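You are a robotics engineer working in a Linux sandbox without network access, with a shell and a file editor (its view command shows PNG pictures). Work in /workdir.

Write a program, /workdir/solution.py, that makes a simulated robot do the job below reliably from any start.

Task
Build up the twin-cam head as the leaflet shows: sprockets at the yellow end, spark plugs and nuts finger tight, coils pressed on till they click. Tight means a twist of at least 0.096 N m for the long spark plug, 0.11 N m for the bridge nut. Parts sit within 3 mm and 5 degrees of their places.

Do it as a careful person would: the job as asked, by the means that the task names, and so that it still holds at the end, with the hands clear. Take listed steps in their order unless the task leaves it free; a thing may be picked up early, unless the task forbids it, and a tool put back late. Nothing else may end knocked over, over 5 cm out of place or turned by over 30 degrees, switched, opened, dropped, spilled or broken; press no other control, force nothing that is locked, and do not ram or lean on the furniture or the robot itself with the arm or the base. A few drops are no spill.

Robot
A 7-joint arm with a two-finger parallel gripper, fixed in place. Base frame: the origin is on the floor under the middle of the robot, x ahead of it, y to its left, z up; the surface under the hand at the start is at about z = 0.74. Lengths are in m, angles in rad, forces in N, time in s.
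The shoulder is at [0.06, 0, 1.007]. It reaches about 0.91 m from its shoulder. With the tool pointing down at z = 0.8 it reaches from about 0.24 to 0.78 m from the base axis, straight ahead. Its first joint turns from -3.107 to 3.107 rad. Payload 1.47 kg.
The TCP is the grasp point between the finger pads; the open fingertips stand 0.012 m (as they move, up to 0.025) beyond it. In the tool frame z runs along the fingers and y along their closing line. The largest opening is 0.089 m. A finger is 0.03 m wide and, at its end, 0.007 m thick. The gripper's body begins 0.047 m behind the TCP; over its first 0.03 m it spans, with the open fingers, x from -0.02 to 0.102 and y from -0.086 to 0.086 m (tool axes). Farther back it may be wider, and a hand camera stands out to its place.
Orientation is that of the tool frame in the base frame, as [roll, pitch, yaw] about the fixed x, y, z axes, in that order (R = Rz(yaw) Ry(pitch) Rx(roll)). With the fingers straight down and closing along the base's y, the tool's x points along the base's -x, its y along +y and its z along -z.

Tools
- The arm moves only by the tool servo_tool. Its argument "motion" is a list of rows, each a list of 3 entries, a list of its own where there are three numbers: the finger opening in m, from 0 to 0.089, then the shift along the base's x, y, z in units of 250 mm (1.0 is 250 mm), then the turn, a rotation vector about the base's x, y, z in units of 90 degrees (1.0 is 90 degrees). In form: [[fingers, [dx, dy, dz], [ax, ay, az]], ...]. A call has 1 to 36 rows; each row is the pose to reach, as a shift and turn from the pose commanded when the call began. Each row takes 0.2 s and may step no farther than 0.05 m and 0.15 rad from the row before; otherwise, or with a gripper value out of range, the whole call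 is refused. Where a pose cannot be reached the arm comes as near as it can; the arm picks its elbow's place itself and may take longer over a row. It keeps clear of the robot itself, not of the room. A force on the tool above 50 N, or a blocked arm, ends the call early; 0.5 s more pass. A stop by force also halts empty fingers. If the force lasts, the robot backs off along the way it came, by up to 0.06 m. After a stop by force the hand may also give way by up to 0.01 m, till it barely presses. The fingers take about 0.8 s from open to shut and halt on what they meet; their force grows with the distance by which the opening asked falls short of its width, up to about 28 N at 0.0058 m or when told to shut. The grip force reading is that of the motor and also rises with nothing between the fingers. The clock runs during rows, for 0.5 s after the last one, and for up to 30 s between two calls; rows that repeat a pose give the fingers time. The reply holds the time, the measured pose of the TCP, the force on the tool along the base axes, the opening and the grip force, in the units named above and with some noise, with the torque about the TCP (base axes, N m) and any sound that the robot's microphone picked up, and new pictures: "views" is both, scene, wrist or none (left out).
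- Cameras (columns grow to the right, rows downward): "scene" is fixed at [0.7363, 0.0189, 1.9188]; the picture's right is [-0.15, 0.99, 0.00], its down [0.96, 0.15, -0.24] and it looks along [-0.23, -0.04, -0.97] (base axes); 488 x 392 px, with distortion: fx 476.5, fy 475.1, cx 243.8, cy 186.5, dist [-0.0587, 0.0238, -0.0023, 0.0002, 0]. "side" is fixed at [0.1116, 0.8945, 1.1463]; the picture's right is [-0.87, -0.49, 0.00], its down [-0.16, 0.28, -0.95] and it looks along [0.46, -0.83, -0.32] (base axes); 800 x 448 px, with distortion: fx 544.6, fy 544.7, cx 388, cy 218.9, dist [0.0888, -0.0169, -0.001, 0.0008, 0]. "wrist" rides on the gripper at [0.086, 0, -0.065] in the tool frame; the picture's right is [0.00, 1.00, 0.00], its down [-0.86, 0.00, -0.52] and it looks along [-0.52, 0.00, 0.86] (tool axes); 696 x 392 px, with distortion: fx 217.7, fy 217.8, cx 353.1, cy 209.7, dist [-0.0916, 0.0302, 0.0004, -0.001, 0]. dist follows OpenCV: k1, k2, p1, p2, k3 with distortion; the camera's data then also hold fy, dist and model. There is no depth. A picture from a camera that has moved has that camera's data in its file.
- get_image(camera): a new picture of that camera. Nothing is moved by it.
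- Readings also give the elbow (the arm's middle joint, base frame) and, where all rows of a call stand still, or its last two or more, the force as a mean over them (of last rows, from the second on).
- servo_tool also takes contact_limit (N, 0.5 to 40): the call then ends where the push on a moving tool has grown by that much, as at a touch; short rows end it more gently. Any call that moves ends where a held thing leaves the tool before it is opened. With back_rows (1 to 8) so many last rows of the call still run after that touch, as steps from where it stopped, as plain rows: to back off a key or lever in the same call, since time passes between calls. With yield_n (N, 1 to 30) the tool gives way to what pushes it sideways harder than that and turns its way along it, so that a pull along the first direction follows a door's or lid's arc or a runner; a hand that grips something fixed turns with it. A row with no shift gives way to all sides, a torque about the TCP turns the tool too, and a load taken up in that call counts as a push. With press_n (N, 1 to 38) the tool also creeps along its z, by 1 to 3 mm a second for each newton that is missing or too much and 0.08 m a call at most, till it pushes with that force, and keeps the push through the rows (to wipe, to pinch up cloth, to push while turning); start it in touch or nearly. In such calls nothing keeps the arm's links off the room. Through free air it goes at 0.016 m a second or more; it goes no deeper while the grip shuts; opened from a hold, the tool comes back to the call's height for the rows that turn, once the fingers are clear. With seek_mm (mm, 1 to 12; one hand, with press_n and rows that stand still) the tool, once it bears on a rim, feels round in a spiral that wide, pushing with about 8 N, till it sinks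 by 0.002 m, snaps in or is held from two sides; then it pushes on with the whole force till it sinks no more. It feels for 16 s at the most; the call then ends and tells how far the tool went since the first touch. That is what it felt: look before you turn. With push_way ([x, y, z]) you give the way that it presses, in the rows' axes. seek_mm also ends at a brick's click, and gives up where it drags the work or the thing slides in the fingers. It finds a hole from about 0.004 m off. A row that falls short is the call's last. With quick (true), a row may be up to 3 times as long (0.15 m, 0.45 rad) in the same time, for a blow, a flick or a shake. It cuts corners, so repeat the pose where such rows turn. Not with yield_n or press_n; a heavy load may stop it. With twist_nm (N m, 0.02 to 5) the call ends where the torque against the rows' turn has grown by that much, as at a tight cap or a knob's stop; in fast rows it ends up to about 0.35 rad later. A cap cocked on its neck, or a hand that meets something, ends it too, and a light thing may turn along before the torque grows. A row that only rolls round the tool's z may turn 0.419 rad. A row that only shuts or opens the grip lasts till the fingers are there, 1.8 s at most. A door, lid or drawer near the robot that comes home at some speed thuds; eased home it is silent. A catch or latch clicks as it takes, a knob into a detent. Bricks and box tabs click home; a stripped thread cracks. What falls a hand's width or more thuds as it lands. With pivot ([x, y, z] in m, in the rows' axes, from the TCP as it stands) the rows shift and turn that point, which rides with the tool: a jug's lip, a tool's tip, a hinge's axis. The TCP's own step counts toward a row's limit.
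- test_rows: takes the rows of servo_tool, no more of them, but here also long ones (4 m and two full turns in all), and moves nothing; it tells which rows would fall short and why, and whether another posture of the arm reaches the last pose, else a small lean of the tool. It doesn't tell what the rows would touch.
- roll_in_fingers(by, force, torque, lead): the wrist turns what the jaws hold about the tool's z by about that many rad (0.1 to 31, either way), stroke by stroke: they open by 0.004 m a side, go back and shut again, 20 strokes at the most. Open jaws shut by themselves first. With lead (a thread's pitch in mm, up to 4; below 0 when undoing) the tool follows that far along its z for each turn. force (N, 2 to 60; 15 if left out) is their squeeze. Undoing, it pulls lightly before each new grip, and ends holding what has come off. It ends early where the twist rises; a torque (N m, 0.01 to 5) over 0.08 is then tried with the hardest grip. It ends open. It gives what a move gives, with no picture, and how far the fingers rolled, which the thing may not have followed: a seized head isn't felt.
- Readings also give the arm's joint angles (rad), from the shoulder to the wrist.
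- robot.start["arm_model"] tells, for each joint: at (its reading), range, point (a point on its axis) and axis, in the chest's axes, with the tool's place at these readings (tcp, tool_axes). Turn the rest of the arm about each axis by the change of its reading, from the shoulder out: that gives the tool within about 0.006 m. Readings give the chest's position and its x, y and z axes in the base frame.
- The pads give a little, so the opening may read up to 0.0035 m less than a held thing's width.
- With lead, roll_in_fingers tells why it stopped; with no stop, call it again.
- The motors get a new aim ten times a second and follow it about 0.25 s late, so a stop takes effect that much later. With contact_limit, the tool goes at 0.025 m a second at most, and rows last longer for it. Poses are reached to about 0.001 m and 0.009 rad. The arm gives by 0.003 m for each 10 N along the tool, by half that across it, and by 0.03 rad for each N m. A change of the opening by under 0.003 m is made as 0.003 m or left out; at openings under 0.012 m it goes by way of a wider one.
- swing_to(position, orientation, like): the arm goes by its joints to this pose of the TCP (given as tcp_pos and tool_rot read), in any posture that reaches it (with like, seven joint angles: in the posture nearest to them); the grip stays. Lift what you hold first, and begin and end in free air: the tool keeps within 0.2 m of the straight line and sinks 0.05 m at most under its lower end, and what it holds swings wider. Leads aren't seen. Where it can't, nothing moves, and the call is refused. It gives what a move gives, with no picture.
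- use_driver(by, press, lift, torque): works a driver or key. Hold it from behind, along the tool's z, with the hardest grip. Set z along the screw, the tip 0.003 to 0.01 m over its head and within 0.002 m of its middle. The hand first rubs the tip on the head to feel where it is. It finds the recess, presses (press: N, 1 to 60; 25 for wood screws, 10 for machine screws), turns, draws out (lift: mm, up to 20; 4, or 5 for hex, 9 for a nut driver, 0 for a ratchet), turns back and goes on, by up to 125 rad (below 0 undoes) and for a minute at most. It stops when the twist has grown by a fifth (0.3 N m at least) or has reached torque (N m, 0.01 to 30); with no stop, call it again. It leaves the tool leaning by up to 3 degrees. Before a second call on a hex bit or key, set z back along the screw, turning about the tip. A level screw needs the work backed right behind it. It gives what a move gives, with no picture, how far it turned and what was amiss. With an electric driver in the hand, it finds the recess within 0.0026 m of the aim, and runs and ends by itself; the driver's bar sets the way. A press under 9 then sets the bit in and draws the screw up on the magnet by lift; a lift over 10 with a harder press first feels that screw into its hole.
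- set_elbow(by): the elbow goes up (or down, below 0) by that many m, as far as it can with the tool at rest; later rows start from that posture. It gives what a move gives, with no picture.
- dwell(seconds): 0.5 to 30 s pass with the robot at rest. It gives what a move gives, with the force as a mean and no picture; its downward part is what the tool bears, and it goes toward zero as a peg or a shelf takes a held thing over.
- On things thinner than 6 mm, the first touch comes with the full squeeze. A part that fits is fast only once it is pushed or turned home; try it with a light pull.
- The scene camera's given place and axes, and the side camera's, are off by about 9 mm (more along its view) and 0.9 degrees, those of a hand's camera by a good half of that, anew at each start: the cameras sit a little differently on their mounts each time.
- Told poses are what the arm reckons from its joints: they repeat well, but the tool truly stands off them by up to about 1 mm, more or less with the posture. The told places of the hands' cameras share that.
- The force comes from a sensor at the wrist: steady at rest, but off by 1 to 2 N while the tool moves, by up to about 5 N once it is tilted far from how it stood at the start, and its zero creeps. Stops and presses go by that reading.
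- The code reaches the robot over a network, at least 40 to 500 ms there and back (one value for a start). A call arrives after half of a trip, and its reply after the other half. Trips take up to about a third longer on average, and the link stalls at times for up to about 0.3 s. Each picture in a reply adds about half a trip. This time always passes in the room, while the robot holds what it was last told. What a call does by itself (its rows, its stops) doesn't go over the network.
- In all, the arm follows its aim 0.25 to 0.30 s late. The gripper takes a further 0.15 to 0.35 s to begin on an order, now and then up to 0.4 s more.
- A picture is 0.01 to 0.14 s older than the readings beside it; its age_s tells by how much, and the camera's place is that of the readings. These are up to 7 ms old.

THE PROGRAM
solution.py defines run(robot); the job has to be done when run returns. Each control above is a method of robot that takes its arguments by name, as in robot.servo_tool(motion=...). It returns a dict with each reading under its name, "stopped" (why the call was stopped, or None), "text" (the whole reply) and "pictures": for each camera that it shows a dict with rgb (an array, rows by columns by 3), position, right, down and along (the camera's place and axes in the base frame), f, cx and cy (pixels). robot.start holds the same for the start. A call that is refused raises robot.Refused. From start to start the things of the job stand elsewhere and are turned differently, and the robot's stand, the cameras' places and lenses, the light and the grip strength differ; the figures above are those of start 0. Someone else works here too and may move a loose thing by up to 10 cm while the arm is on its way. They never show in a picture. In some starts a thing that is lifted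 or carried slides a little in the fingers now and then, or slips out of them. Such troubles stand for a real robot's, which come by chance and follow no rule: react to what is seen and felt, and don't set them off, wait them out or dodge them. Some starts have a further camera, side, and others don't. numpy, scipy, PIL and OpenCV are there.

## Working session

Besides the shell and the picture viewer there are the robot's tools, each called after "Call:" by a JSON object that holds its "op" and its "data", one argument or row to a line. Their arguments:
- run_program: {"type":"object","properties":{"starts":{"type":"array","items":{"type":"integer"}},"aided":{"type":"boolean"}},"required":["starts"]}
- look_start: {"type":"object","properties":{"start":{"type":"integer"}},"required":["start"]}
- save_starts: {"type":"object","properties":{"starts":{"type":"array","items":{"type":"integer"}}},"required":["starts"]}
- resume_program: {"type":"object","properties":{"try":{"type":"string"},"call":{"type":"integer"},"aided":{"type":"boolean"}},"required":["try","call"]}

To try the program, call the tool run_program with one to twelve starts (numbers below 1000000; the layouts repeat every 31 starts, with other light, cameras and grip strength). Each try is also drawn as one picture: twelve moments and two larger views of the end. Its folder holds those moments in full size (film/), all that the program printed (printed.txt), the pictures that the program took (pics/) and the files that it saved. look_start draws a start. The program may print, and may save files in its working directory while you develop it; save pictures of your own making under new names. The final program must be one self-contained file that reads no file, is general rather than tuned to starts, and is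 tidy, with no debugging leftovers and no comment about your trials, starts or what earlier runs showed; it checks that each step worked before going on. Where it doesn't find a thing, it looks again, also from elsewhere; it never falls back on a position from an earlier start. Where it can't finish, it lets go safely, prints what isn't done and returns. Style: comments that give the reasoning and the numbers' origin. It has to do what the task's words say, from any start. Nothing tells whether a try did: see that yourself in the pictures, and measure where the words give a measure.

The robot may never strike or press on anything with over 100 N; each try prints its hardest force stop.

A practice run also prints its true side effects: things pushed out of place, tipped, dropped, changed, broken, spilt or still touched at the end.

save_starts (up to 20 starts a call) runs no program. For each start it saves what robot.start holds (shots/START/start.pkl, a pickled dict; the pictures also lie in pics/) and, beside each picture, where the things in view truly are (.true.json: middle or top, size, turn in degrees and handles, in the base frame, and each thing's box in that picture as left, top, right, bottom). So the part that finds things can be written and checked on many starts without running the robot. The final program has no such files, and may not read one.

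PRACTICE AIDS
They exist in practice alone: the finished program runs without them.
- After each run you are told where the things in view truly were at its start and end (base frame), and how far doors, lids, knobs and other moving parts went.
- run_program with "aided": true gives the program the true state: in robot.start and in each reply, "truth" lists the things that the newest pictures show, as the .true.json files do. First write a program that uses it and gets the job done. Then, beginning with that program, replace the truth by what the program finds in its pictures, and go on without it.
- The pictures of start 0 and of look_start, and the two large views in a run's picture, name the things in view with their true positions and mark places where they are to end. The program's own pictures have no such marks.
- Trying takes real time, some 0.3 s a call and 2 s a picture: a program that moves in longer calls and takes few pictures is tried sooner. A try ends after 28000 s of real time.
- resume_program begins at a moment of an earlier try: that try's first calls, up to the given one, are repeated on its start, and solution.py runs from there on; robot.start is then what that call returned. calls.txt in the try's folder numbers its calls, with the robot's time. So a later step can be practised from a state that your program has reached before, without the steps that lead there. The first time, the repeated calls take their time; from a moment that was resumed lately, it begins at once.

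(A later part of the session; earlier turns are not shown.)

View /workdir/v/m0.png

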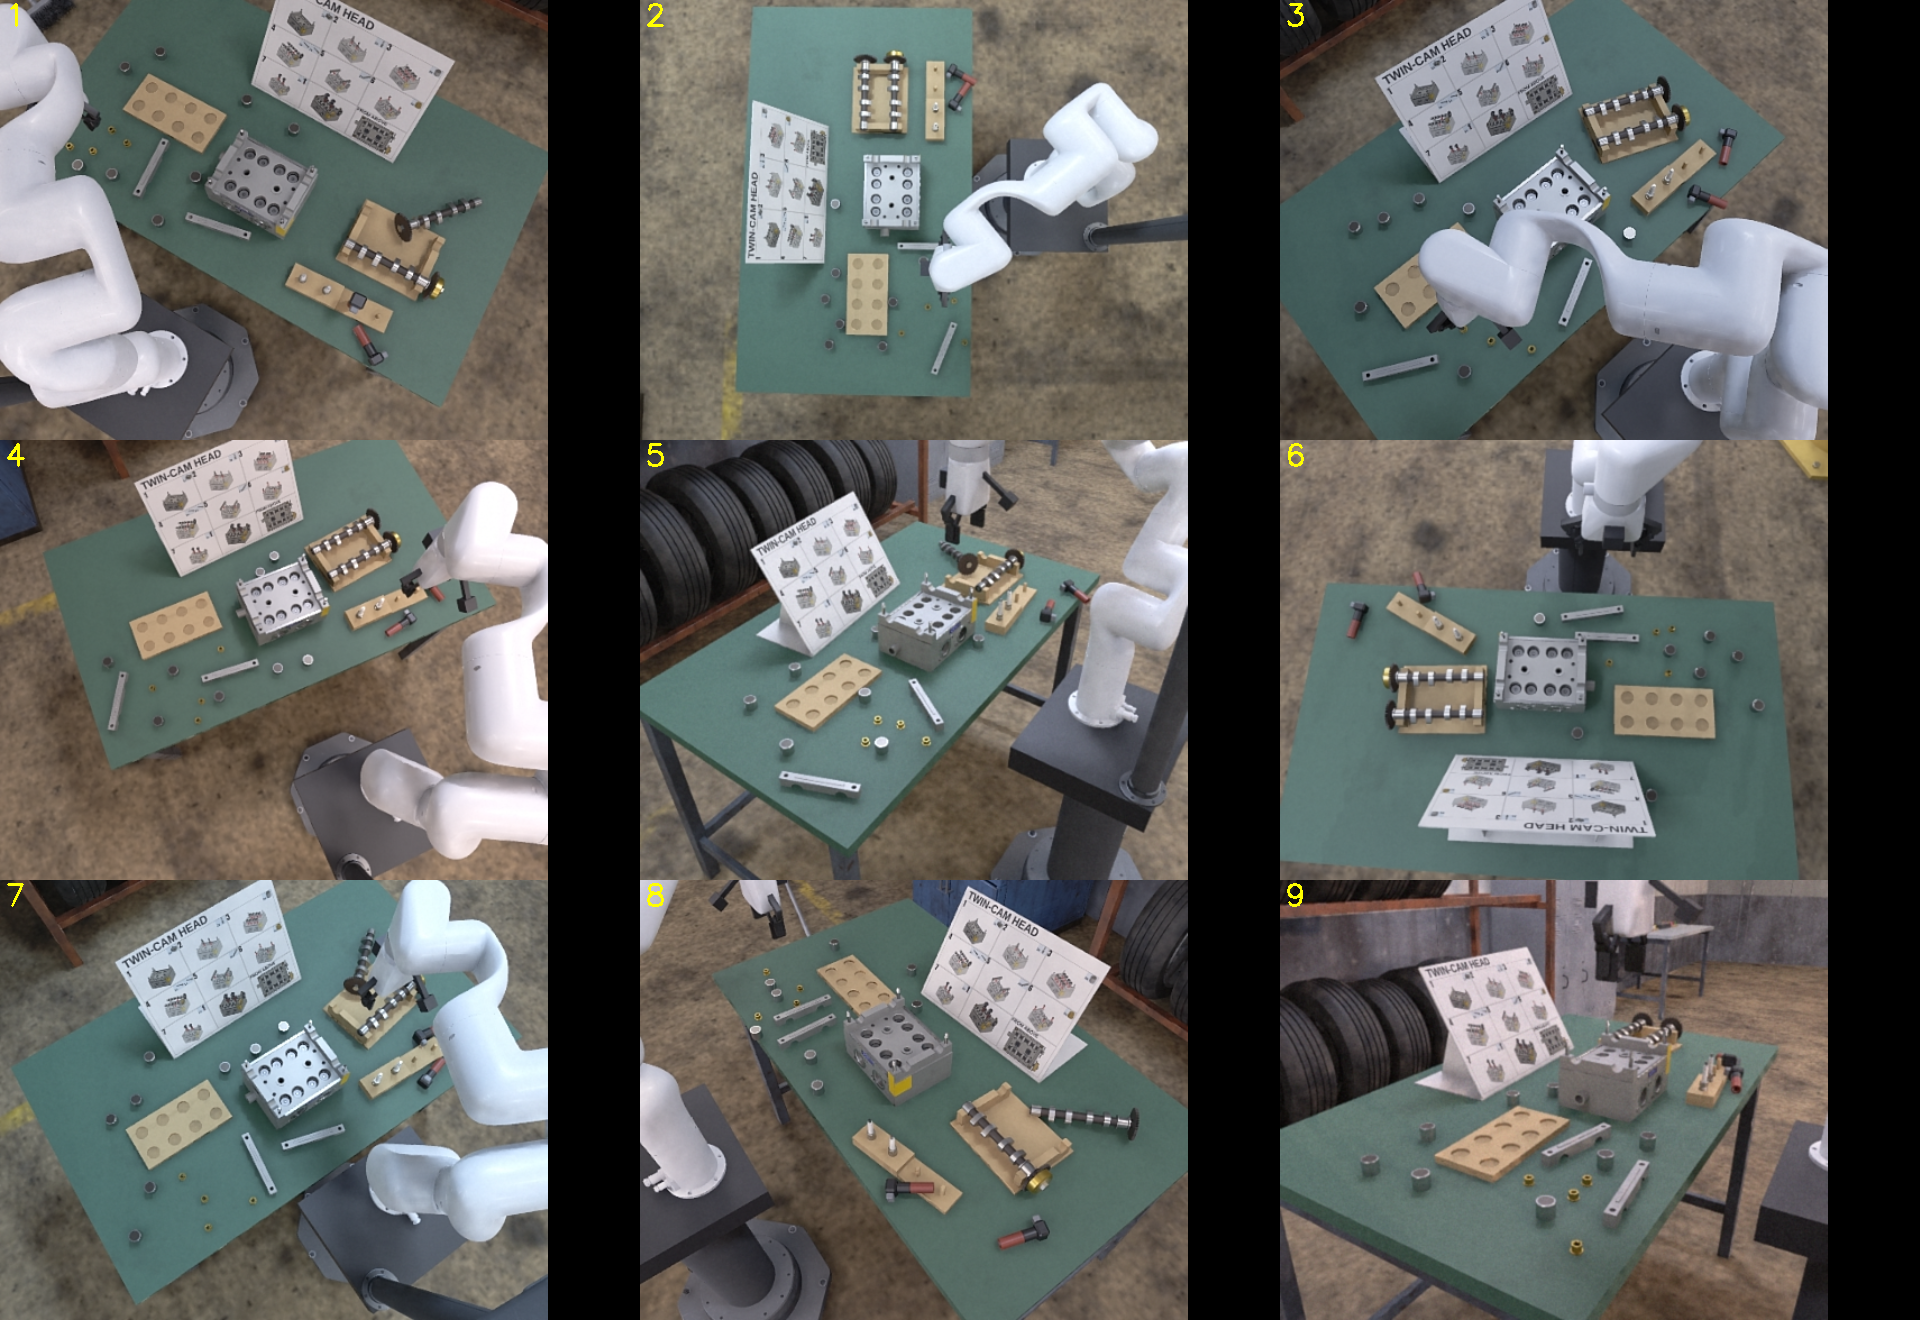

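View /workdir/v/m1.png

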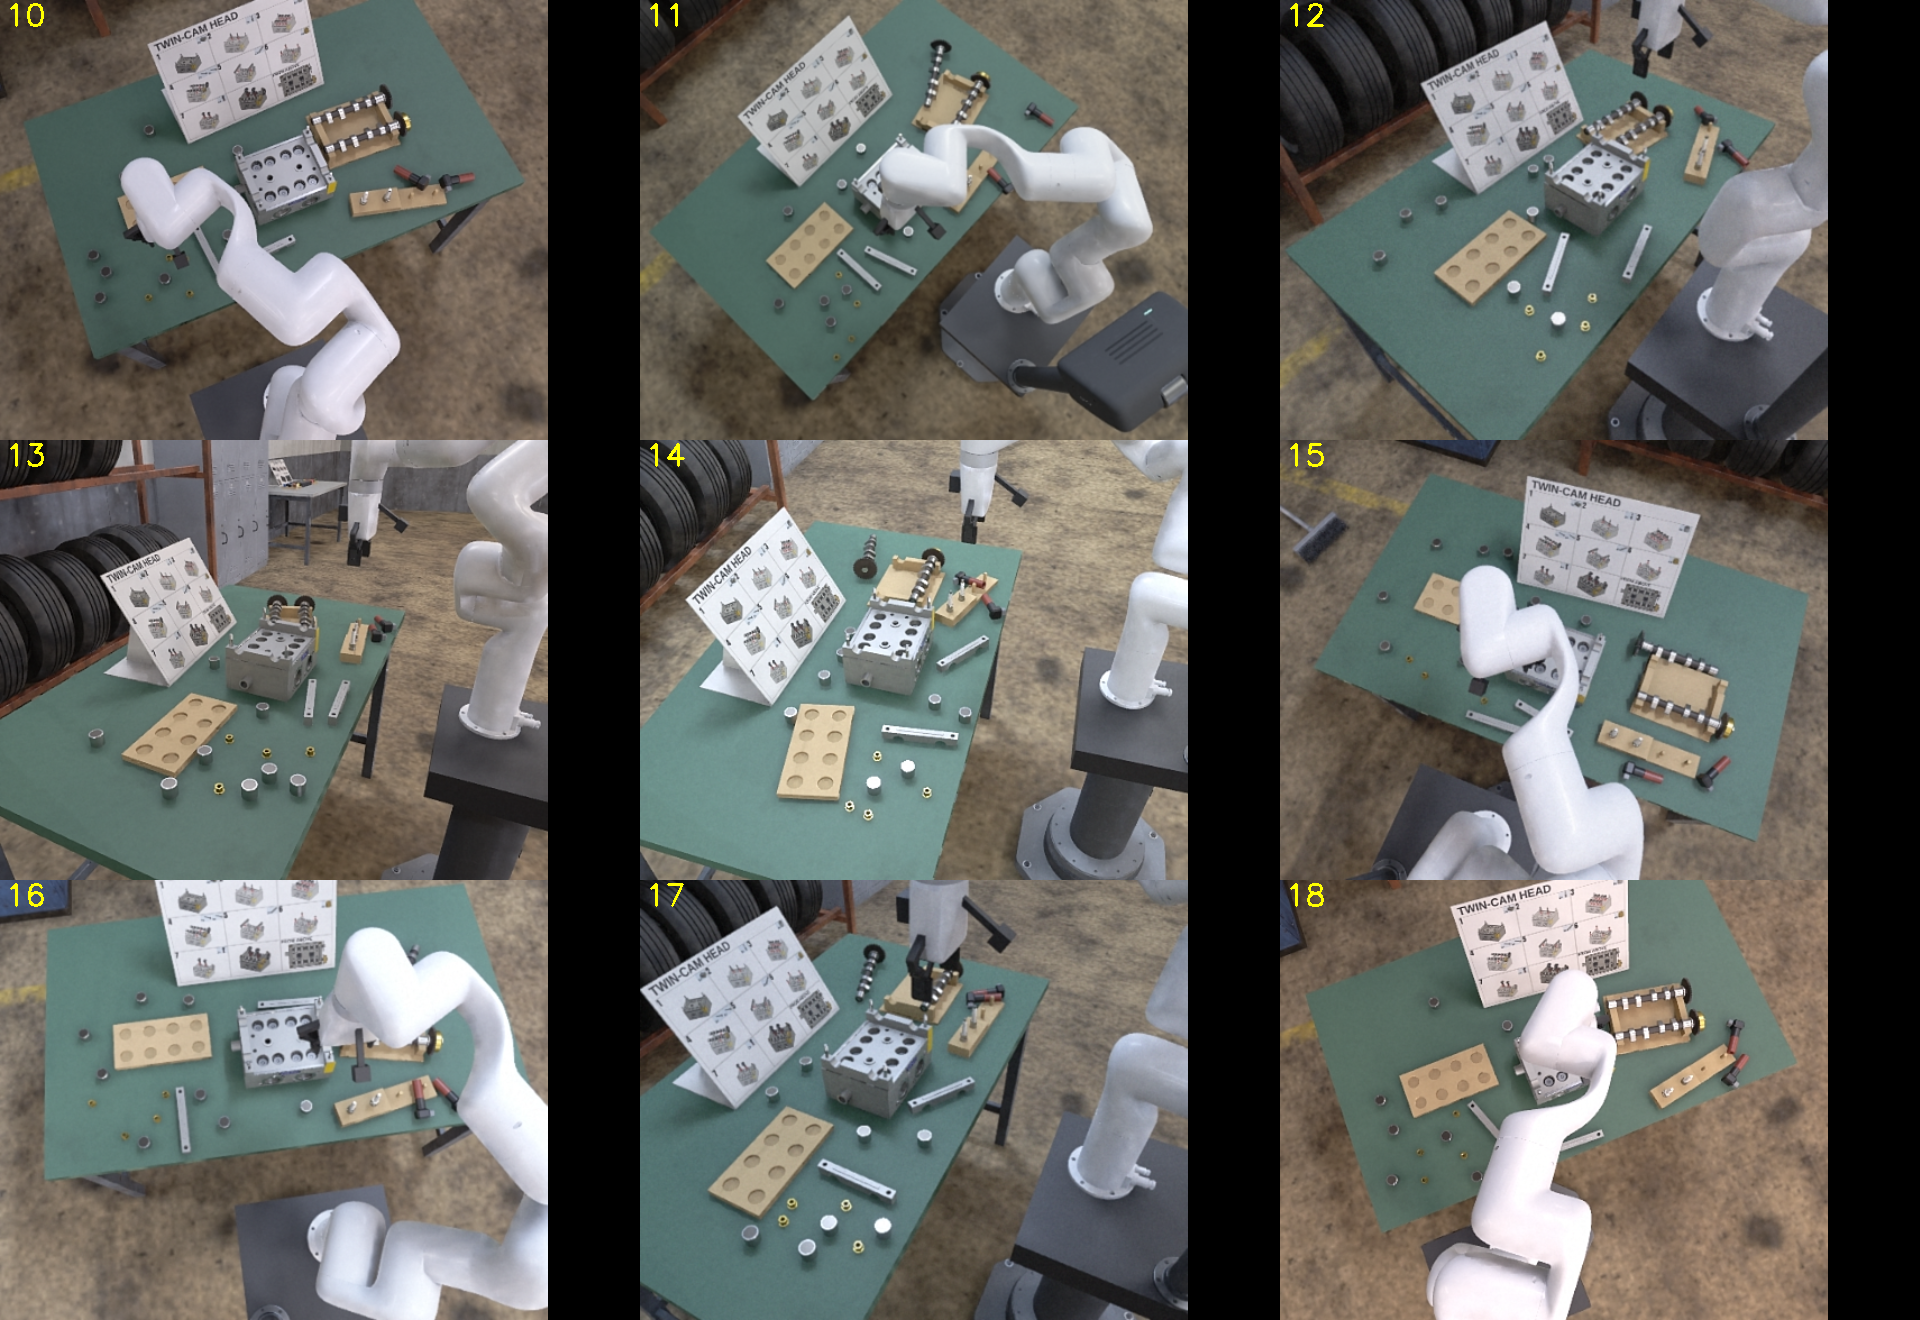

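```bash
cd /workdir; cat > tr.py <<'E'
import json,glob,pickle
def truth(s):
    out={}
    for f in glob.glob(f'shots/{s}/pics/*.true.json'):
        for t in json.load(open(f))['things']:
            out[(t['name'],tuple(t['centre']))]=t
    return list(out.values())
E
python3 -c "
from tr import *
names=set()
for s in range(21):
    T=truth(s)
    for t in T: names.add(t['name'])
    d=pickle.load(open(f'shots/{s}/start.pkl','rb'))
    print(s,d['tcp_pos'],d['tool_rot'],d['chest position'],list(d['pictures']), 'wf',d['pictures']['wrist']['f'])
    for t in sorted(T,key=lambda t:t['name']):
        if 'coil' in t['name'] or 'exhaust' in t['name']: print('    ',t['name'][:8],t['centre'],t['yaw'],t['tilt'],t['foot_top_z'])
print(names)
"
```

```text
0 [0.4092, 0.1796, 1.062] [3.141, 0.0, -3.141] [-0.0001, 0.0, 1.0068] ['scene', 'wrist', 'side'] wf 217.7
     exhaust  [0.704, -0.321, 0.783] -90.0 0 [0.748, 0.819]
     pencil c [0.362, -0.318, 0.76] -170.0 87 [0.736, 0.784]
     pencil c [0.418, -0.45, 0.762] -63.0 76 [0.735, 0.788]
1 [0.4005, 0.3527, 1.0324] [-3.142, 0.0, 3.142] [0.0001, -0.0, 1.007] ['scene', 'wrist', 'side'] wf 217.7
     exhaust  [0.676, -0.405, 0.768] 140.0 8 [0.716, 0.82]
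     pencil c [0.377, -0.318, 0.799] -86.0 0 [0.752, 0.846]
     pencil c [0.325, -0.395, 0.754] 58.0 86 [0.735, 0.773]
2 [0.3824, 0.2609, 1.0691] [-3.14, 0.0, -3.14] [-0.0001, -0.0001, 1.007] ['scene', 'wrist', 'side'] wf 217.7
     exhaust  [0.61, -0.255, 0.783] -90.0 0 [0.748, 0.819]
     pencil c [0.315, -0.255, 0.754] -124.0 86 [0.735, 0.773]
     pencil c [0.316, -0.318, 0.754] 151.0 85 [0.734, 0.774]
3 [0.4538, 0.2704, 1.0216] [3.142, -0.002, 3.14] [0.0002, -0.0, 1.007] ['scene', 'wrist', 'side'] wf 217.7
     exhaust  [0.666, -0.34, 0.783] -112.0 0 [0.748, 0.819]
     pencil c [0.347, -0.304, 0.753] -153.0 84 [0.733, 0.774]
     pencil c [0.416, -0.448, 0.754] 120.0 86 [0.735, 0.773]
4 [0.436, -0.1921, 1.0924] [3.142, 0.0, 3.141] [0.0, -0.0001, 1.007] ['scene', 'wrist', 'side'] wf 217.7
     exhaust  [0.746, -0.211, 0.783] -83.0 0 [0.748, 0.819]
     pencil c [0.439, -0.24, 0.754] 99.0 86 [0.735, 0.773]
     pencil c [0.497, -0.379, 0.76] -92.0 82 [0.73, 0.79]
5 [0.3858, 0.0634, 1.1161] [-3.142, -0.002, 3.141] [-0.0, -0.0001, 1.007] ['scene', 'wrist', 'side'] wf 217.7
     exhaust  [0.698, -0.411, 0.768] 145.0 8 [0.716, 0.82]
     pencil c [0.312, -0.298, 0.754] -76.0 86 [0.735, 0.773]
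     pencil c [0.294, -0.428, 0.753] 157.0 83 [0.731, 0.775]
6 [0.411, 0.0212, 1.1228] [-3.141, 0.0, -3.14] [0.0, -0.0001, 1.007] ['scene', 'wrist', 'side'] wf 217.7
     exhaust  [0.679, -0.348, 0.783] -87.0 0 [0.748, 0.819]
     pencil c [0.335, -0.429, 0.752] 155.0 77 [0.72, 0.783]
     pencil c [0.439, -0.597, 0.754] -11.0 86 [0.735, 0.773]
7 [0.401, -0.1543, 1.0398] [-3.14, 0.002, -3.141] [-0.0001, 0.0001, 1.007] ['scene', 'wrist', 'side'] wf 217.7
     exhaust  [0.609, -0.323, 0.768] 129.0 8 [0.716, 0.82]
     pencil c [0.238, -0.266, 0.76] 14.0 87 [0.736, 0.784]
     pencil c [0.326, -0.335, 0.756] -39.0 84 [0.733, 0.78]
8 [0.4395, 0.3031, 1.0224] [3.141, 0.0, 3.142] [0.0001, 0.0001, 1.0071] ['scene', 'wrist', 'side'] wf 217.7
     exhaust  [0.795, -0.384, 0.768] -49.0 4 [0.724, 0.811]
     pencil c [0.389, -0.302, 0.762] 140.0 97 [0.74, 0.783]
     pencil c [0.509, -0.494, 0.754] 161.0 86 [0.735, 0.773]
9 [0.4076, 0.2098, 1.0594] [3.142, 0.0, -3.141] [-0.0, -0.0, 1.0071] ['scene', 'wrist', 'side'] wf 217.7
     exhaust  [0.651, -0.399, 0.783] -93.0 0 [0.748, 0.819]
     pencil c [0.317, -0.252, 0.756] 159.0 84 [0.733, 0.78]
     pencil c [0.364, -0.379, 0.761] -85.0 77 [0.732, 0.789]
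10 [0.4511, 0.1017, 1.0419] [-3.14, -0.002, 3.141] [0.0, -0.0, 1.0071] ['scene', 'wrist', 'side'] wf 217.7
     exhaust  [0.69, -0.447, 0.783] -92.0 0 [0.748, 0.819]
     pencil c [0.458, -0.519, 0.759] -15.0 78 [0.73, 0.789]
     pencil c [0.395, -0.622, 0.76] -105.0 78 [0.734, 0.786]
11 [0.3708, 0.1263, 1.1168] [-3.14, 0.0, -3.141] [-0.0, 0.0, 1.007] ['scene', 'wrist', 'side'] wf 217.7
     exhaust  [0.691, -0.361, 0.768] -60.0 4 [0.725, 0.811]
     pencil c [0.306, -0.228, 0.759] -180.0 96 [0.738, 0.78]
     pencil c [0.351, -0.475, 0.754] -175.0 86 [0.735, 0.773]
12 [0.4212, -0.1969, 1.0969] [3.141, 0.0, 3.14] [0.0, 0.0002, 1.007] ['scene', 'wrist', 'side'] wf 217.7
     exhaust  [0.597, -0.366, 0.783] -100.0 0 [0.748, 0.819]
     pencil c [0.265, -0.462, 0.754] 159.0 85 [0.734, 0.774]
     pencil c [0.406, -0.57, 0.76] -73.0 77 [0.732, 0.789]
13 [0.4143, -0.1543, 1.0288] [3.142, 0.0, 3.142] [-0.0002, -0.0, 1.0069] ['scene', 'wrist', 'side'] wf 217.7
     exhaust  [0.681, -0.266, 0.783] -70.0 0 [0.748, 0.819]
     pencil c [0.38, -0.342, 0.754] -69.0 86 [0.735, 0.773]
     pencil c [0.371, -0.427, 0.754] -58.0 86 [0.735, 0.773]
14 [0.4599, -0.0639, 1.071] [-3.14, 0.001, 3.14] [-0.0, -0.0001, 1.007] ['scene', 'wrist', 'side'] wf 217.7
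     exhaust  [0.822, -0.369, 0.764] 103.0 6 [0.716, 0.812]
     pencil c [0.417, -0.221, 0.754] -59.0 86 [0.735, 0.773]
     pencil c [0.5, -0.298, 0.764] -26.0 100 [0.74, 0.787]
15 [0.4061, 0.0611, 1.0482] [3.139, 0.0, 3.14] [0.0, 0.0001, 1.007] ['scene', 'wrist', 'side'] wf 217.7
     exhaust  [0.648, -0.291, 0.764] 92.0 6 [0.716, 0.812]
     pencil c [0.328, -0.299, 0.754] -88.0 86 [0.735, 0.773]
     pencil c [0.396, -0.465, 0.755] -101.0 83 [0.727, 0.783]
16 [0.391, -0.0286, 1.0764] [-3.141, 0.0, 3.14] [0.0002, 0.0, 1.007] ['scene', 'wrist', 'side'] wf 217.7
     exhaust  [0.681, -0.29, 0.768] 146.0 8 [0.716, 0.82]
     pencil c [0.347, -0.261, 0.764] 179.0 100 [0.74, 0.788]
     pencil c [0.356, -0.338, 0.754] 30.0 86 [0.735, 0.773]
17 [0.3856, 0.0709, 1.117] [3.141, 0.0, 3.141] [-0.0001, 0.0001, 1.007] ['scene', 'wrist', 'side'] wf 217.7
     exhaust  [0.81, -0.403, 0.764] -72.0 6 [0.716, 0.812]
     pencil c [0.459, -0.428, 0.76] 113.0 92 [0.734, 0.786]
     pencil c [0.469, -0.481, 0.754] 32.0 86 [0.735, 0.773]
18 [0.4466, -0.293, 1.0266] [-3.141, 0.004, 3.14] [0.0, 0.0002, 1.007] ['scene', 'wrist', 'side'] wf 217.7
     exhaust  [0.543, -0.578, 0.783] -101.0 0 [0.748, 0.819]
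     pencil c [0.272, -0.728, 0.754] -61.0 86 [0.735, 0.773]
     pencil c [0.364, -0.753, 0.76] -40.0 95 [0.74, 0.78]
19 [0.4561, 0.0771, 1.0397] [-3.142, 0.0, 3.142] [-0.0001, -0.0001, 1.007] ['scene', 'wrist', 'side'] wf 217.7
     exhaust  [0.675, -0.393, 0.783] -96.0 0 [0.748, 0.819]
     pencil c [0.495, -0.433, 0.762] -49.0 97 [0.74, 0.784]
     pencil c [0.501, -0.504, 0.761] -6.0 79 [0.732, 0.79]
20 [0.5103, -0.0643, 1.019] [3.141, 0.0, 3.14] [0.0001, 0.0, 1.007] ['scene', 'wrist', 'side'] wf 217.7
     exhaust  [0.71, -0.452, 0.768] 140.0 8 [0.716, 0.82]
     pencil c [0.362, -0.505, 0.761] -149.0 96 [0.74, 0.781]
     pencil c [0.46, -0.568, 0.754] 62.0 86 [0.735, 0.773]
{'cam bridge', 'inlet camshaft', 'exhaust camshaft', 'bucket tappet', 'long spark plug', 'pencil coil'}
```

```bash
cd /workdir; cat > lib0.py <<'E'
import numpy as np, cv2, pickle, os, time
from scipy.spatial.transform import Rotation as Rot
def rpy(r): return Rot.from_euler('xyz', r).as_matrix()
DOWN=np.array([[-1.,0,0],[0,1,0],[0,0,-1]])
def Rz(a): return Rot.from_rotvec([0,0,a]).as_matrix()
def Ry(a): return Rot.from_rotvec([0,a,0]).as_matrix()
def Rx(a): return Rot.from_rotvec([a,0,0]).as_matrix()
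class Cam:
    def __init__(s,p):
        s.rgb=p.get('rgb'); s.pos=np.array(p['position'],float)
        s.R=np.array([p['right'],p['down'],p['along']],float)
        s.K=np.array([[p['f'],0,p['cx']],[0,p.get('fy',p['f']),p['cy']],[0,0,1.]]); s.dist=np.array(p.get('dist',np.zeros(5)),float)
    def project(s,P):
        P=np.asarray(P,float); q=(P-s.pos)@s.R.T
        x=q[...,0]/q[...,2]; y=q[...,1]/q[...,2]; r2=x*x+y*y; k1,k2,p1,p2,k3=s.dist
        g=1+k1*r2+k2*r2*r2+k3*r2**3
        return np.stack([s.K[0,0]*(x*g+2*p1*x*y+p2*(r2+2*x*x))+s.K[0,2], s.K[1,1]*(y*g+p1*(r2+2*y*y)+2*p2*x*y)+s.K[1,2]],-1)
    def ray(s,uv):
        uv=np.asarray(uv,float); n=cv2.undistortPointsIter(uv.reshape(-1,1,2),s.K,s.dist,None,None,(3,50,1e-9)).reshape(-1,2)
        d=np.c_[n,np.ones(len(n))]@s.R
        return (d/np.linalg.norm(d,axis=1,keepdims=True)).reshape(uv.shape[:-1]+(3,))
    def at_z(s,uv,z):
        d=s.ray(uv); return s.pos+d*((z-s.pos[2])/d[...,2:3])
def triang(cams,uvs):
    A=np.zeros((3,3)); b=np.zeros(3)
    for c,uv in zip(cams,uvs):
        d=c.ray(uv); M=np.eye(3)-np.outer(d,d); A+=M; b+=M@c.pos
    return np.linalg.solve(A,b)
E
python3 -c "
from lib0 import *
d=pickle.load(open('shots/0/start.pkl','rb'))
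sc=Cam(d['pictures']['scene']); si=Cam(d['pictures']['side'])
print(sc.at_z([163,312],.745), sc.at_z([337,338],.745), si.at_z([240,270],.74))
print('head studs', triang([sc,si],[[574/3,576/3],[943/2,330/2]]), triang([sc,si],[[809/3,612/3],[868/2,378/2]]),triang([sc,si],[[786/3,793/3],[734/2,357/2]]),triang([sc,si],[[541/3,757/3],[823/2,318/2]]))
for uv in [[160,112],[309,91]]:
    r=si.ray(uv); print([np.round(si.pos+r*t,3) for t in (0.9,1.0,1.1,1.2,1.3,1.4)])
"
```

```text
[ 0.79134957 -0.16867579  0.745     ] [0.78870187 0.25063954 0.745     ] [0.79020177 0.22813858 0.74      ]
head studs [ 0.5066085  -0.13767133  0.88977211] [0.50787146 0.03850789 0.88281147] [0.64485451 0.04039776 0.88670476] [ 0.64350309 -0.13839432  0.88901867]
[array([0.809, 0.336, 1.034]), array([0.886, 0.274, 1.021]), array([0.963, 0.212, 1.008]), array([1.041, 0.15 , 0.996]), array([1.118, 0.088, 0.983]), array([1.196, 0.026, 0.971])]
[array([0.653, 0.18 , 1.06 ]), array([0.713, 0.101, 1.05 ]), array([0.773, 0.022, 1.041]), array([ 0.833, -0.058,  1.031]), array([ 0.893, -0.137,  1.022]), array([ 0.953, -0.216,  1.012])]
```

```bash
cd /workdir; cat > lib1.py <<'E'
from lib0 import *
class Arm:
    def __init__(s,robot):
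        s.r=robot; st=robot.start; s.last=st
        s.p=np.array(st['tcp_pos']); s.R=rpy(st['tool_rot']); s.g=min(0.089,st['finger_gap']); s.shots=[]
    def rows(s,p,R,g,step=0.045,astep=0.14):
        dp=p-s.p; rv=Rot.from_matrix(R@s.R.T).as_rotvec()
        n=int(max(1,np.ceil(np.linalg.norm(dp)/step),np.ceil(np.linalg.norm(rv)/astep)))
        return [[float(g),list(dp*(i/n)/.25),list(rv*(i/n)/(np.pi/2))] for i in range(1,n+1)]
    def go(s,p=None,R=None,g=None,step=0.045,hold=0,**kw):
        p=s.p if p is None else np.array(p,float); R=s.R if R is None else R; g=s.g if g is None else g
        rows=s.rows(p,R,g,step); rows+= [rows[-1]]*hold
        o=s.r.servo_tool(motion=rows,**kw); s.last=o; s.g=g
        if o['stopped']:
            s.p=np.array(o['tcp_pos']); s.R=rpy(o['tool_rot'])
        else: s.p=p; s.R=R
        return o
    def shot(s,tag,cam='wrist'):
        o=s.r.get_image(camera=cam); pic=o['pictures'][cam]
        s.shots.append(dict(tag=tag,pic=pic,tcp=s.last['tcp_pos'],rot=s.last['tool_rot'],truth=o.get('truth')))
        return o
    def save(s): pickle.dump(s.shots,open('shots.pkl','wb'))
E
cat > solution.py <<'E'
import sys,os
sys.path.insert(0,'/workdir')
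print(os.getcwd())
from lib1 import *
def run(robot):
    print(robot.start.keys()); print(robot.start.get('truth'))
    a=Arm(robot)
    CAM=np.array([.086,0,-.065])
    def campose(c,R): return np.array(c)-R@CAM
    R=Ry(-np.radians(34))@DOWN
    up=np.array([np.sin(np.radians(25)),0,np.cos(np.radians(25))]); n=np.array([-up[2],0,up[0]])
    for h in (0.23,0.14):
      for y in (0.17,0.04,-0.09):
        c=np.array([.79,y,.74])+up*h+n*0.16
        o=a.go(campose(c,R),R); print(o['text'])
        o=a.shot('leaf')
    print(o.keys(), o['text'])
    R=Ry(-np.radians(20))@DOWN
    for y in (-0.09,0.04,0.17):
        c=np.array([.79,y,.74])+up*0.06+n*0.16+[0,0,.13]
        o=a.go(campose(c,R),R); print(o['text'])
        o=a.shot('leaf')
    for (x,y) in ((.55,-.05),(.6,-.05),(.58,-.33),(.4,-.33),(.45,.2)):
        R=Ry(np.radians(31))@DOWN
        o=a.go(campose([x,y,1.05],R),R); print(o['text'])
        a.shot('top')
    a.save()
E
```

```text
(no output)
```

Call:
{"op": "run_program", "data": {
  "starts": [0],
  "aided": true
}}

```text
start 0: the program ran to its end; ended at 29 s after 28 calls; force stops 0; side effects: none; picture: runs/003_start0/film.png
truly, at the start (base frame, m): bucket tappet middle [0.533, 0.255, 0.753], turned 155.0 degrees; bucket tappet middle [0.596, 0.421, 0.753], turned -119.0 degrees; bucket tappet middle [0.74, 0.245, 0.753], turned -10.0 degrees; bucket tappet middle [0.521, 0.437, 0.753], turned -101.0 degrees; bucket tappet middle [0.749, 0.332, 0.753], turned 41.0 degrees; bucket tappet middle [0.398, -0.013, 0.753], turned -34.0 degrees; bucket tappet middle [0.724, 0.45, 0.753], turned 107.0 degrees; bucket tappet middle [0.696, -0.037, 0.753], turned 117.0 degrees; inlet camshaft middle [0.614, -0.33, 0.783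], turned -90.0 degrees; exhaust camshaft middle [0.704, -0.321, 0.783], turned -90.0 degrees; cam bridge middle [0.437, 0.123, 0.752], turned -106.0 degrees; cam bridge middle [0.476, 0.196, 0.752], turned 80.0 degrees; long spark plug middle [0.461, -0.213, 0.788], turned -101.0 degrees; long spark plug middle [0.45, -0.272, 0.788], turned -101.0 degrees; pencil coil middle [0.362, -0.318, 0.76], turned -170.0 degrees; pencil coil middle [0.418, -0.45, 0.762], turned -63.0 degrees
truly, at the end (base frame, m): bucket tappet middle [0.533, 0.255, 0.753], turned 155.0 degrees; bucket tappet middle [0.596, 0.421, 0.753], turned -119.0 degrees; bucket tappet middle [0.74, 0.245, 0.753], turned -10.0 degrees; bucket tappet middle [0.521, 0.437, 0.753], turned -101.0 degrees; bucket tappet middle [0.749, 0.332, 0.753], turned 41.0 degrees; bucket tappet middle [0.398, -0.013, 0.753], turned -34.0 degrees; bucket tappet middle [0.724, 0.45, 0.753], turned 107.0 degrees; bucket tappet middle [0.696, -0.037, 0.753], turned 117.0 degrees; inlet camshaft middle [0.614, -0.33, 0.783], turned -90.0 degrees; exhaust camshaft middle [0.704, -0.321, 0.783], turned -90.0 degrees; cam bridge middle [0.437, 0.123, 0.752], turned -106.0 degrees; cam bridge middle [0.476, 0.196, 0.752], turned 80.0 degrees; long spark plug middle [0.461, -0.213, 0.788], turned -101.0 degrees; long spark plug middle [0.45, -0.272, 0.788], turned -101.0 degrees; pencil coil middle [0.362, -0.318, 0.76], turned -170.0 degrees; pencil coil middle [0.418, -0.45, 0.762], turned -63.0 degrees
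.541, -3.14]
wrist_force: [0.2, -0.2, 0.0]
ft_torque: [0.03, 0.04, -0.01]
finger_gap: 0.0888
grasp_force: 0.1
joint angles: [-0.342, 0.836, 0.539, 0.941, -0.347, 1.991, -3.047]
elbow: [0.3019, -0.057, 1.1701]
joints allow a turn about the tool's z of: [6.283, 0.0]
chest position: [-0.0001, 0.0, 1.0068]
chest axes: [[1.0, 0.0, 0.0], [0.0, 1.0, 0.0], [0.0, 0.0, 1.0]]
time: 21.2
tcp_pos: [0.6154, -0.0491, 0.9498]
tool_rot: [3.141, -0.539, 3.142]
wrist_force: [-0.1, 0.1, 0.0]
ft_torque: [-0.01, 0.0, 0.01]
finger_gap: 0.0888
grasp_force: 0.2
joint angles: [-0.213, 1.129, 0.723, 0.407, -0.611, 2.232, -3.074]
elbow: [0.3432, -0.026, 1.0971]
out of reach, approached as far as the arm can: row 2 (row 2: joint 7 at its end (1 is at the shoulder); short by 0.025 m and 0.0 rad)
joints allow a turn about the tool's z of: [6.283, 0.0]
chest position: [-0.0001, 0.0, 1.0068]
chest axes: [[1.0, 0.0, 0.0], [0.0, 1.0, 0.0], [0.0, 0.0, 1.0]]
time: 22.7
tcp_pos: [0.6095, -0.0994, 0.9491]
tool_rot: [3.141, -0.537, 3.14]
wrist_force: [0.0, 0.3, 0.3]
ft_torque: [-0.04, -0.01, 0.03]
finger_gap: 0.0888
grasp_force: 0.1
joint angles: [-0.347, 1.21, 1.258, 0.401, -1.114, 2.323, -3.081]
elbow: [0.34, -0.048, 1.096]
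out of reach, approached as far as the arm can: row 2 (row 2: joint 7 at its end (1 is at the shoulder); short by 0.03 m and 0.0 rad)
joints allow a turn about the tool's z of: [6.109, 0.0]
chest position: [-0.0001, 0.0, 1.0068]
chest axes: [[1.0, -0.0001, 0.0], [0.0001, 1.0, 0.0], [0.0, 0.0, 1.0]]
time: 24.4
tcp_pos: [0.4292, -0.0997, 0.9492]
tool_rot: [-3.138, -0.532, 3.14]
wrist_force: [-0.2, -0.1, 0.2]
ft_torque: [0.03, -0.01, -0.01]
finger_gap: 0.0888
grasp_force: 0.0
joint angles: [-1.337, 1.178, 1.772, 1.791, -0.848, 2.122, -2.529]
elbow: [0.1721, -0.2471, 1.129]
joints allow a turn about the tool's z of: [6.283, -0.873]
chest position: [-0.0002, 0.0, 1.0068]
chest axes: [[1.0, 0.0, 0.0001], [0.0, 1.0, 0.0], [-0.0001, 0.0, 1.0]]
time: 28.6
tcp_pos: [0.4788, 0.4256, 0.9501]
tool_rot: [-3.138, -0.532, 3.138]
wrist_force: [0.0, 0.0, 0.1]
ft_torque: [0.0, 0.01, 0.0]
finger_gap: 0.0888
grasp_force: 0.1
joint angles: [0.473, 1.246, 1.265, 0.347, -0.731, 2.115, -2.161]
elbow: [0.2889, 0.1731, 1.0862]
out of reach, approached as far as the arm can: row 12 (row 12: the arm is stretched; short by 0.004 m and 0.0 rad)
joints allow a turn about the tool's z of: [5.411, -0.873]
chest position: [-0.0001, 0.0, 1.0068]
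chest axes: [[1.0, 0.0, 0.0], [0.0, 1.0, 0.0], [0.0, 0.0, 1.0]]
```

```bash
cd /workdir; ls -R runs/003_start0; head -c 5000 runs/003_start0/printed.txt; cat runs/003_start0/calls.txt | head
```

```text
runs/003_start0:
calls.txt
film
film.png
pics
printed.txt
shots.pkl
solution.py

runs/003_start0/film:
00_0s.png
01_5s.png
02_5s.png
03_11s.png
04_11s.png
05_17s.png
06_17s.png
07_23s.png
08_23s.png
09_29s.png
10_29s.png
11_29s.png

runs/003_start0/pics:
000_scene.json
000_scene.png
000_side.json
000_side.png
000_wrist.json
000_wrist.png
002_wrist.json
002_wrist.png
005_wrist.json
005_wrist.png
007_wrist.json
007_wrist.png
009_wrist.json
009_wrist.png
012_wrist.json
012_wrist.png
014_wrist.json
014_wrist.png
016_wrist.json
016_wrist.png
018_wrist.json
018_wrist.png
021_wrist.json
021_wrist.png
023_wrist.json
023_wrist.png
025_wrist.json
025_wrist.png
028_wrist.json
028_wrist.png
030_wrist.json
030_wrist.png
033_wrist.json
033_wrist.png
/workdir/runs/003_start0
dict_keys(['stopped', 'text', 'time', 'tcp_pos', 'tool_rot', 'wrist_force', 'ft_torque', 'finger_gap', 'grasp_force', 'joint angles', 'elbow', 'chest position', 'chest axes', 'truth', 'pictures', 'arm_model'])
[{'name': 'bucket tappet', 'centre': [0.533, 0.255, 0.753], 'size': [0.028, 0.028, 0.026], 'yaw': 155.0, 'tilt': 0, 'foot_top_z': [0.74, 0.766]}, {'name': 'bucket tappet', 'centre': [0.596, 0.421, 0.753], 'size': [0.028, 0.028, 0.026], 'yaw': -119.0, 'tilt': 0, 'foot_top_z': [0.74, 0.766]}, {'name': 'bucket tappet', 'centre': [0.74, 0.245, 0.753], 'size': [0.028, 0.028, 0.026], 'yaw': -10.0, 'tilt': 0, 'foot_top_z': [0.74, 0.766]}, {'name': 'bucket tappet', 'centre': [0.521, 0.437, 0.753], 'size': [0.028, 0.028, 0.026], 'yaw': -101.0, 'tilt': 0, 'foot_top_z': [0.74, 0.766]}, {'name': 'bucket tappet', 'centre':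 [0.749, 0.332, 0.753], 'size': [0.028, 0.028, 0.026], 'yaw': 41.0, 'tilt': 0, 'foot_top_z': [0.74, 0.766]}, {'name': 'bucket tappet', 'centre': [0.398, -0.013, 0.753], 'size': [0.028, 0.028, 0.026], 'yaw': -34.0, 'tilt': 0, 'foot_top_z': [0.74, 0.766]}, {'name': 'bucket tappet', 'centre': [0.724, 0.45, 0.753], 'size': [0.028, 0.028, 0.026], 'yaw': 107.0, 'tilt': 0, 'foot_top_z': [0.74, 0.766]}, {'name': 'bucket tappet', 'centre': [0.696, -0.037, 0.753], 'size': [0.028, 0.028, 0.026], 'yaw': 117.0, 'tilt': 0, 'foot_top_z': [0.74, 0.766]}, {'name': 'inlet camshaft', 'centre': [0.614, -0.33, 0.783], 'size': [0.246, 0.071, 0.071], 'yaw': -90.0, 'tilt': 0, 'foot_top_z': [0.748, 0.819]}, {'name': 'exhaust camshaft', 'centre': [0.704, -0.321, 0.783], 'size': [0.229, 0.071, 0.071], 'yaw': -90.0, 'tilt': 0, 'foot_top_z': [0.748, 0.819]}, {'name': 'cam bridge', 'centre': [0.437, 0.123, 0.752], 'size': [0.018, 0.16, 0.025], 'yaw': -106.0, 'tilt': 0, 'foot_top_z': [0.74, 0.765]}, {'name': 'cam bridge', 'centre': [0.476, 0.196, 0.752], 'size': [0.018, 0.16, 0.025], 'yaw': 80.0, 'tilt': 0, 'foot_top_z': [0.74, 0.765]}, {'name': 'long spark plug', 'centre': [0.461, -0.213, 0.788], 'size': [0.019, 0.019, 0.082], 'yaw': -101.0, 'tilt': 0, 'foot_top_z': [0.747, 0.829]}, {'name': 'long spark plug', 'centre': [0.45, -0.272, 0.788], 'size': [0.019, 0.019, 0.082], 'yaw': -101.0, 'tilt': 0, 'foot_top_z': [0.747, 0.829]}, {'name': 'pencil coil', 'centre': [0.362, -0.318, 0.76], 'size': [0.032, 0.043, 0.094], 'yaw': -170.0, 'tilt': 87, 'foot_top_z': [0.736, 0.784]}, {'name': 'pencil coil', 'centre': [0.418, -0.45, 0.762], 'size': [0.032, 0.043, 0.094], 'yaw': -63.0, 'tilt': 76, 'foot_top_z': [0.735, 0.788]}]
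time: 3.4
tcp_pos: [0.8494, 0.1708, 1.0115]
tool_rot: [-3.14, 0.59, 3.14]
wrist_force: [0.2, -0.2, -0.5]
ft_torque: [0.01, -0.01, 0.01]
finger_gap: 0.0888
grasp_force: 0.1
joint angles: [0.506, 0.951, -0.595, 0.831, 0.419, 0.878, -3.04]
elbow: [0.305, 0.102, 1.1419]
joints allow a turn about the tool's z of: [6.283, 0.0]
chest position: [-0.0001, 0.0, 1.0068]
chest axes: [[1.0, 0.0, 0.0], [0.0, 1.0, 0.0], [0.0, 0.0, 1.0]]
time: 5.5
tcp_pos: [0.8499, 0.0409, 1.0097]
tool_rot: [-3.14, 0.59, 3.14]
wrist_force: [0.4, -0.2, -0.1]
ft_torque: [0.01, 0.05, 0.01]
finger_gap: 0.0888
grasp_force: 0.1
joint angles: [0.072, 0.759, -0.021, 1.065, -0.033, 0.73, -3.061]
elbow: [0.299, 0.016, 1.1829]
joints allow a turn about the tool's z of: [6.283, -0.175]
chest position: [-0.0001, 0.0, 1.0068]
chest axes: [[1.0, 0.0, 0.0], [0.0, 1.0, 0.0], [0.0, 0.0, 1.0]]
time: 6.8
tcp_pos: [0.8498, -0.0902, 1.0101]
tool_rot: [-3.14, 0.59, 3.14]
wrist_force: [0.8, 0.3, -0.4]
ft_torque: [-0.06, 0.09, -0.04]
finger_gap: 0.0888
grasp_force: 0.1
joint angles: [-0.445, 0.86, 0.593, 1.004, -0.49, 0.801, -3.063]
elbow: [0.2989, -0.0809, 1.165]
joints allow a turn about the tool's z of: [6.283, 0.0]
chest position: [-0.0001, -0.0001, 1.0068]
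chest axes: [[1.0, -0.0002, 0.0], [0.0002, 1.0, 0.0], [0.0, 0.0, 1.0]]
time: 8.9
tcp_pos: [0.812, 0.1693, 0.9281]
tool_rot: [-3.138, 0.593, 3.14]
wrist_force: [0.3, -0.7, 0.1]
ft_torque: [0.05, 0.02, 0.03]
finger_gap: 0.0888
grasp_force: 0.0
joint angles: [-0.038, 0.784, 0.412, 1.295, -0.719, 0.611, -2.466]
elbow: [0.3019, 0.0118, 1.1799]
joints allow a turn about the tool's z of: [6.283, -0.698]
chest position: [-0.0001, -0.0001, 1.0068]
chest axes: [[1.0, 0.0, 0.0], [0.0, 1.0, 0.0001], [0.0, -0.0001, 1.0]]
time: 10.9
tcp_pos: [0.8123, 0.0418, 0.9288]
tool_rot: [3.142, 0.592, 3.14]
wrist_force: [0.2, -0.2, -0.2]
ft_torque: [0.01, 0.03, 0.01]
finger_gap: 0.0888
grasp_force: 0.1
joint angles: [-0.309, 0.726, 0.485, 1.431, -0.641, 0.513, -2.69]
elbow: [0.2859, -0.0461, 1.1949]
joints allow a turn about the tool's z of: [6.283, -0.524]
chest position: [-0.0001, 0.0, 1.0068]
chest axes: [[1.0, 0.0, 0.0], [0.0, 1.0, 0.0], [0.0, 0.0, 1.0]]
time: 12.3
tcp_pos: [0.8118, -0.0895, 0.9283]
tool_rot: [3.142, 0.592, 3.14]
wrist_force: [0.2, -0.4, -0.1]
ft_torque: [0.02, 0.04, 0.02]
finger_gap: 0.0888
grasp_force: 0.2
joint angles: [-0.56, 0.768, 0.578, 1.414, -0.553, 0.504, -2.965]
elbow: [0.274, -0.101,1 3.4 s servo_tool
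2 3.4 s get_image
3 5.5 s servo_tool
4 5.5 s get_image
5 6.8 s servo_tool
6 6.9 s get_image
7 8.9 s servo_tool
8 8.9 s get_image
9 10.9 s servo_tool
10 11.0 s get_image
```

```bash
cd /workdir; python3 -c "
import pickle,cv2,numpy as np
S=pickle.load(open('runs/003_start0/shots.pkl','rb'))
ims=[s['pic']['rgb'][:,:,::-1] for s in S]
cv2.imwrite('v/a.png',np.vstack([np.hstack(ims[i*3:i*3+3]) for i in range(3)]))
cv2.imwrite('v/b.png',np.vstack([np.hstack(ims[9:12]),np.hstack(ims[12:14]+[ims[0]*0])]))
print(set(t['name'] for s in S for t in s['truth']))
"
```

```text
{'inlet camshaft', 'exhaust camshaft', 'long spark plug', 'pencil coil', 'cam bridge', 'bucket tappet'}
```

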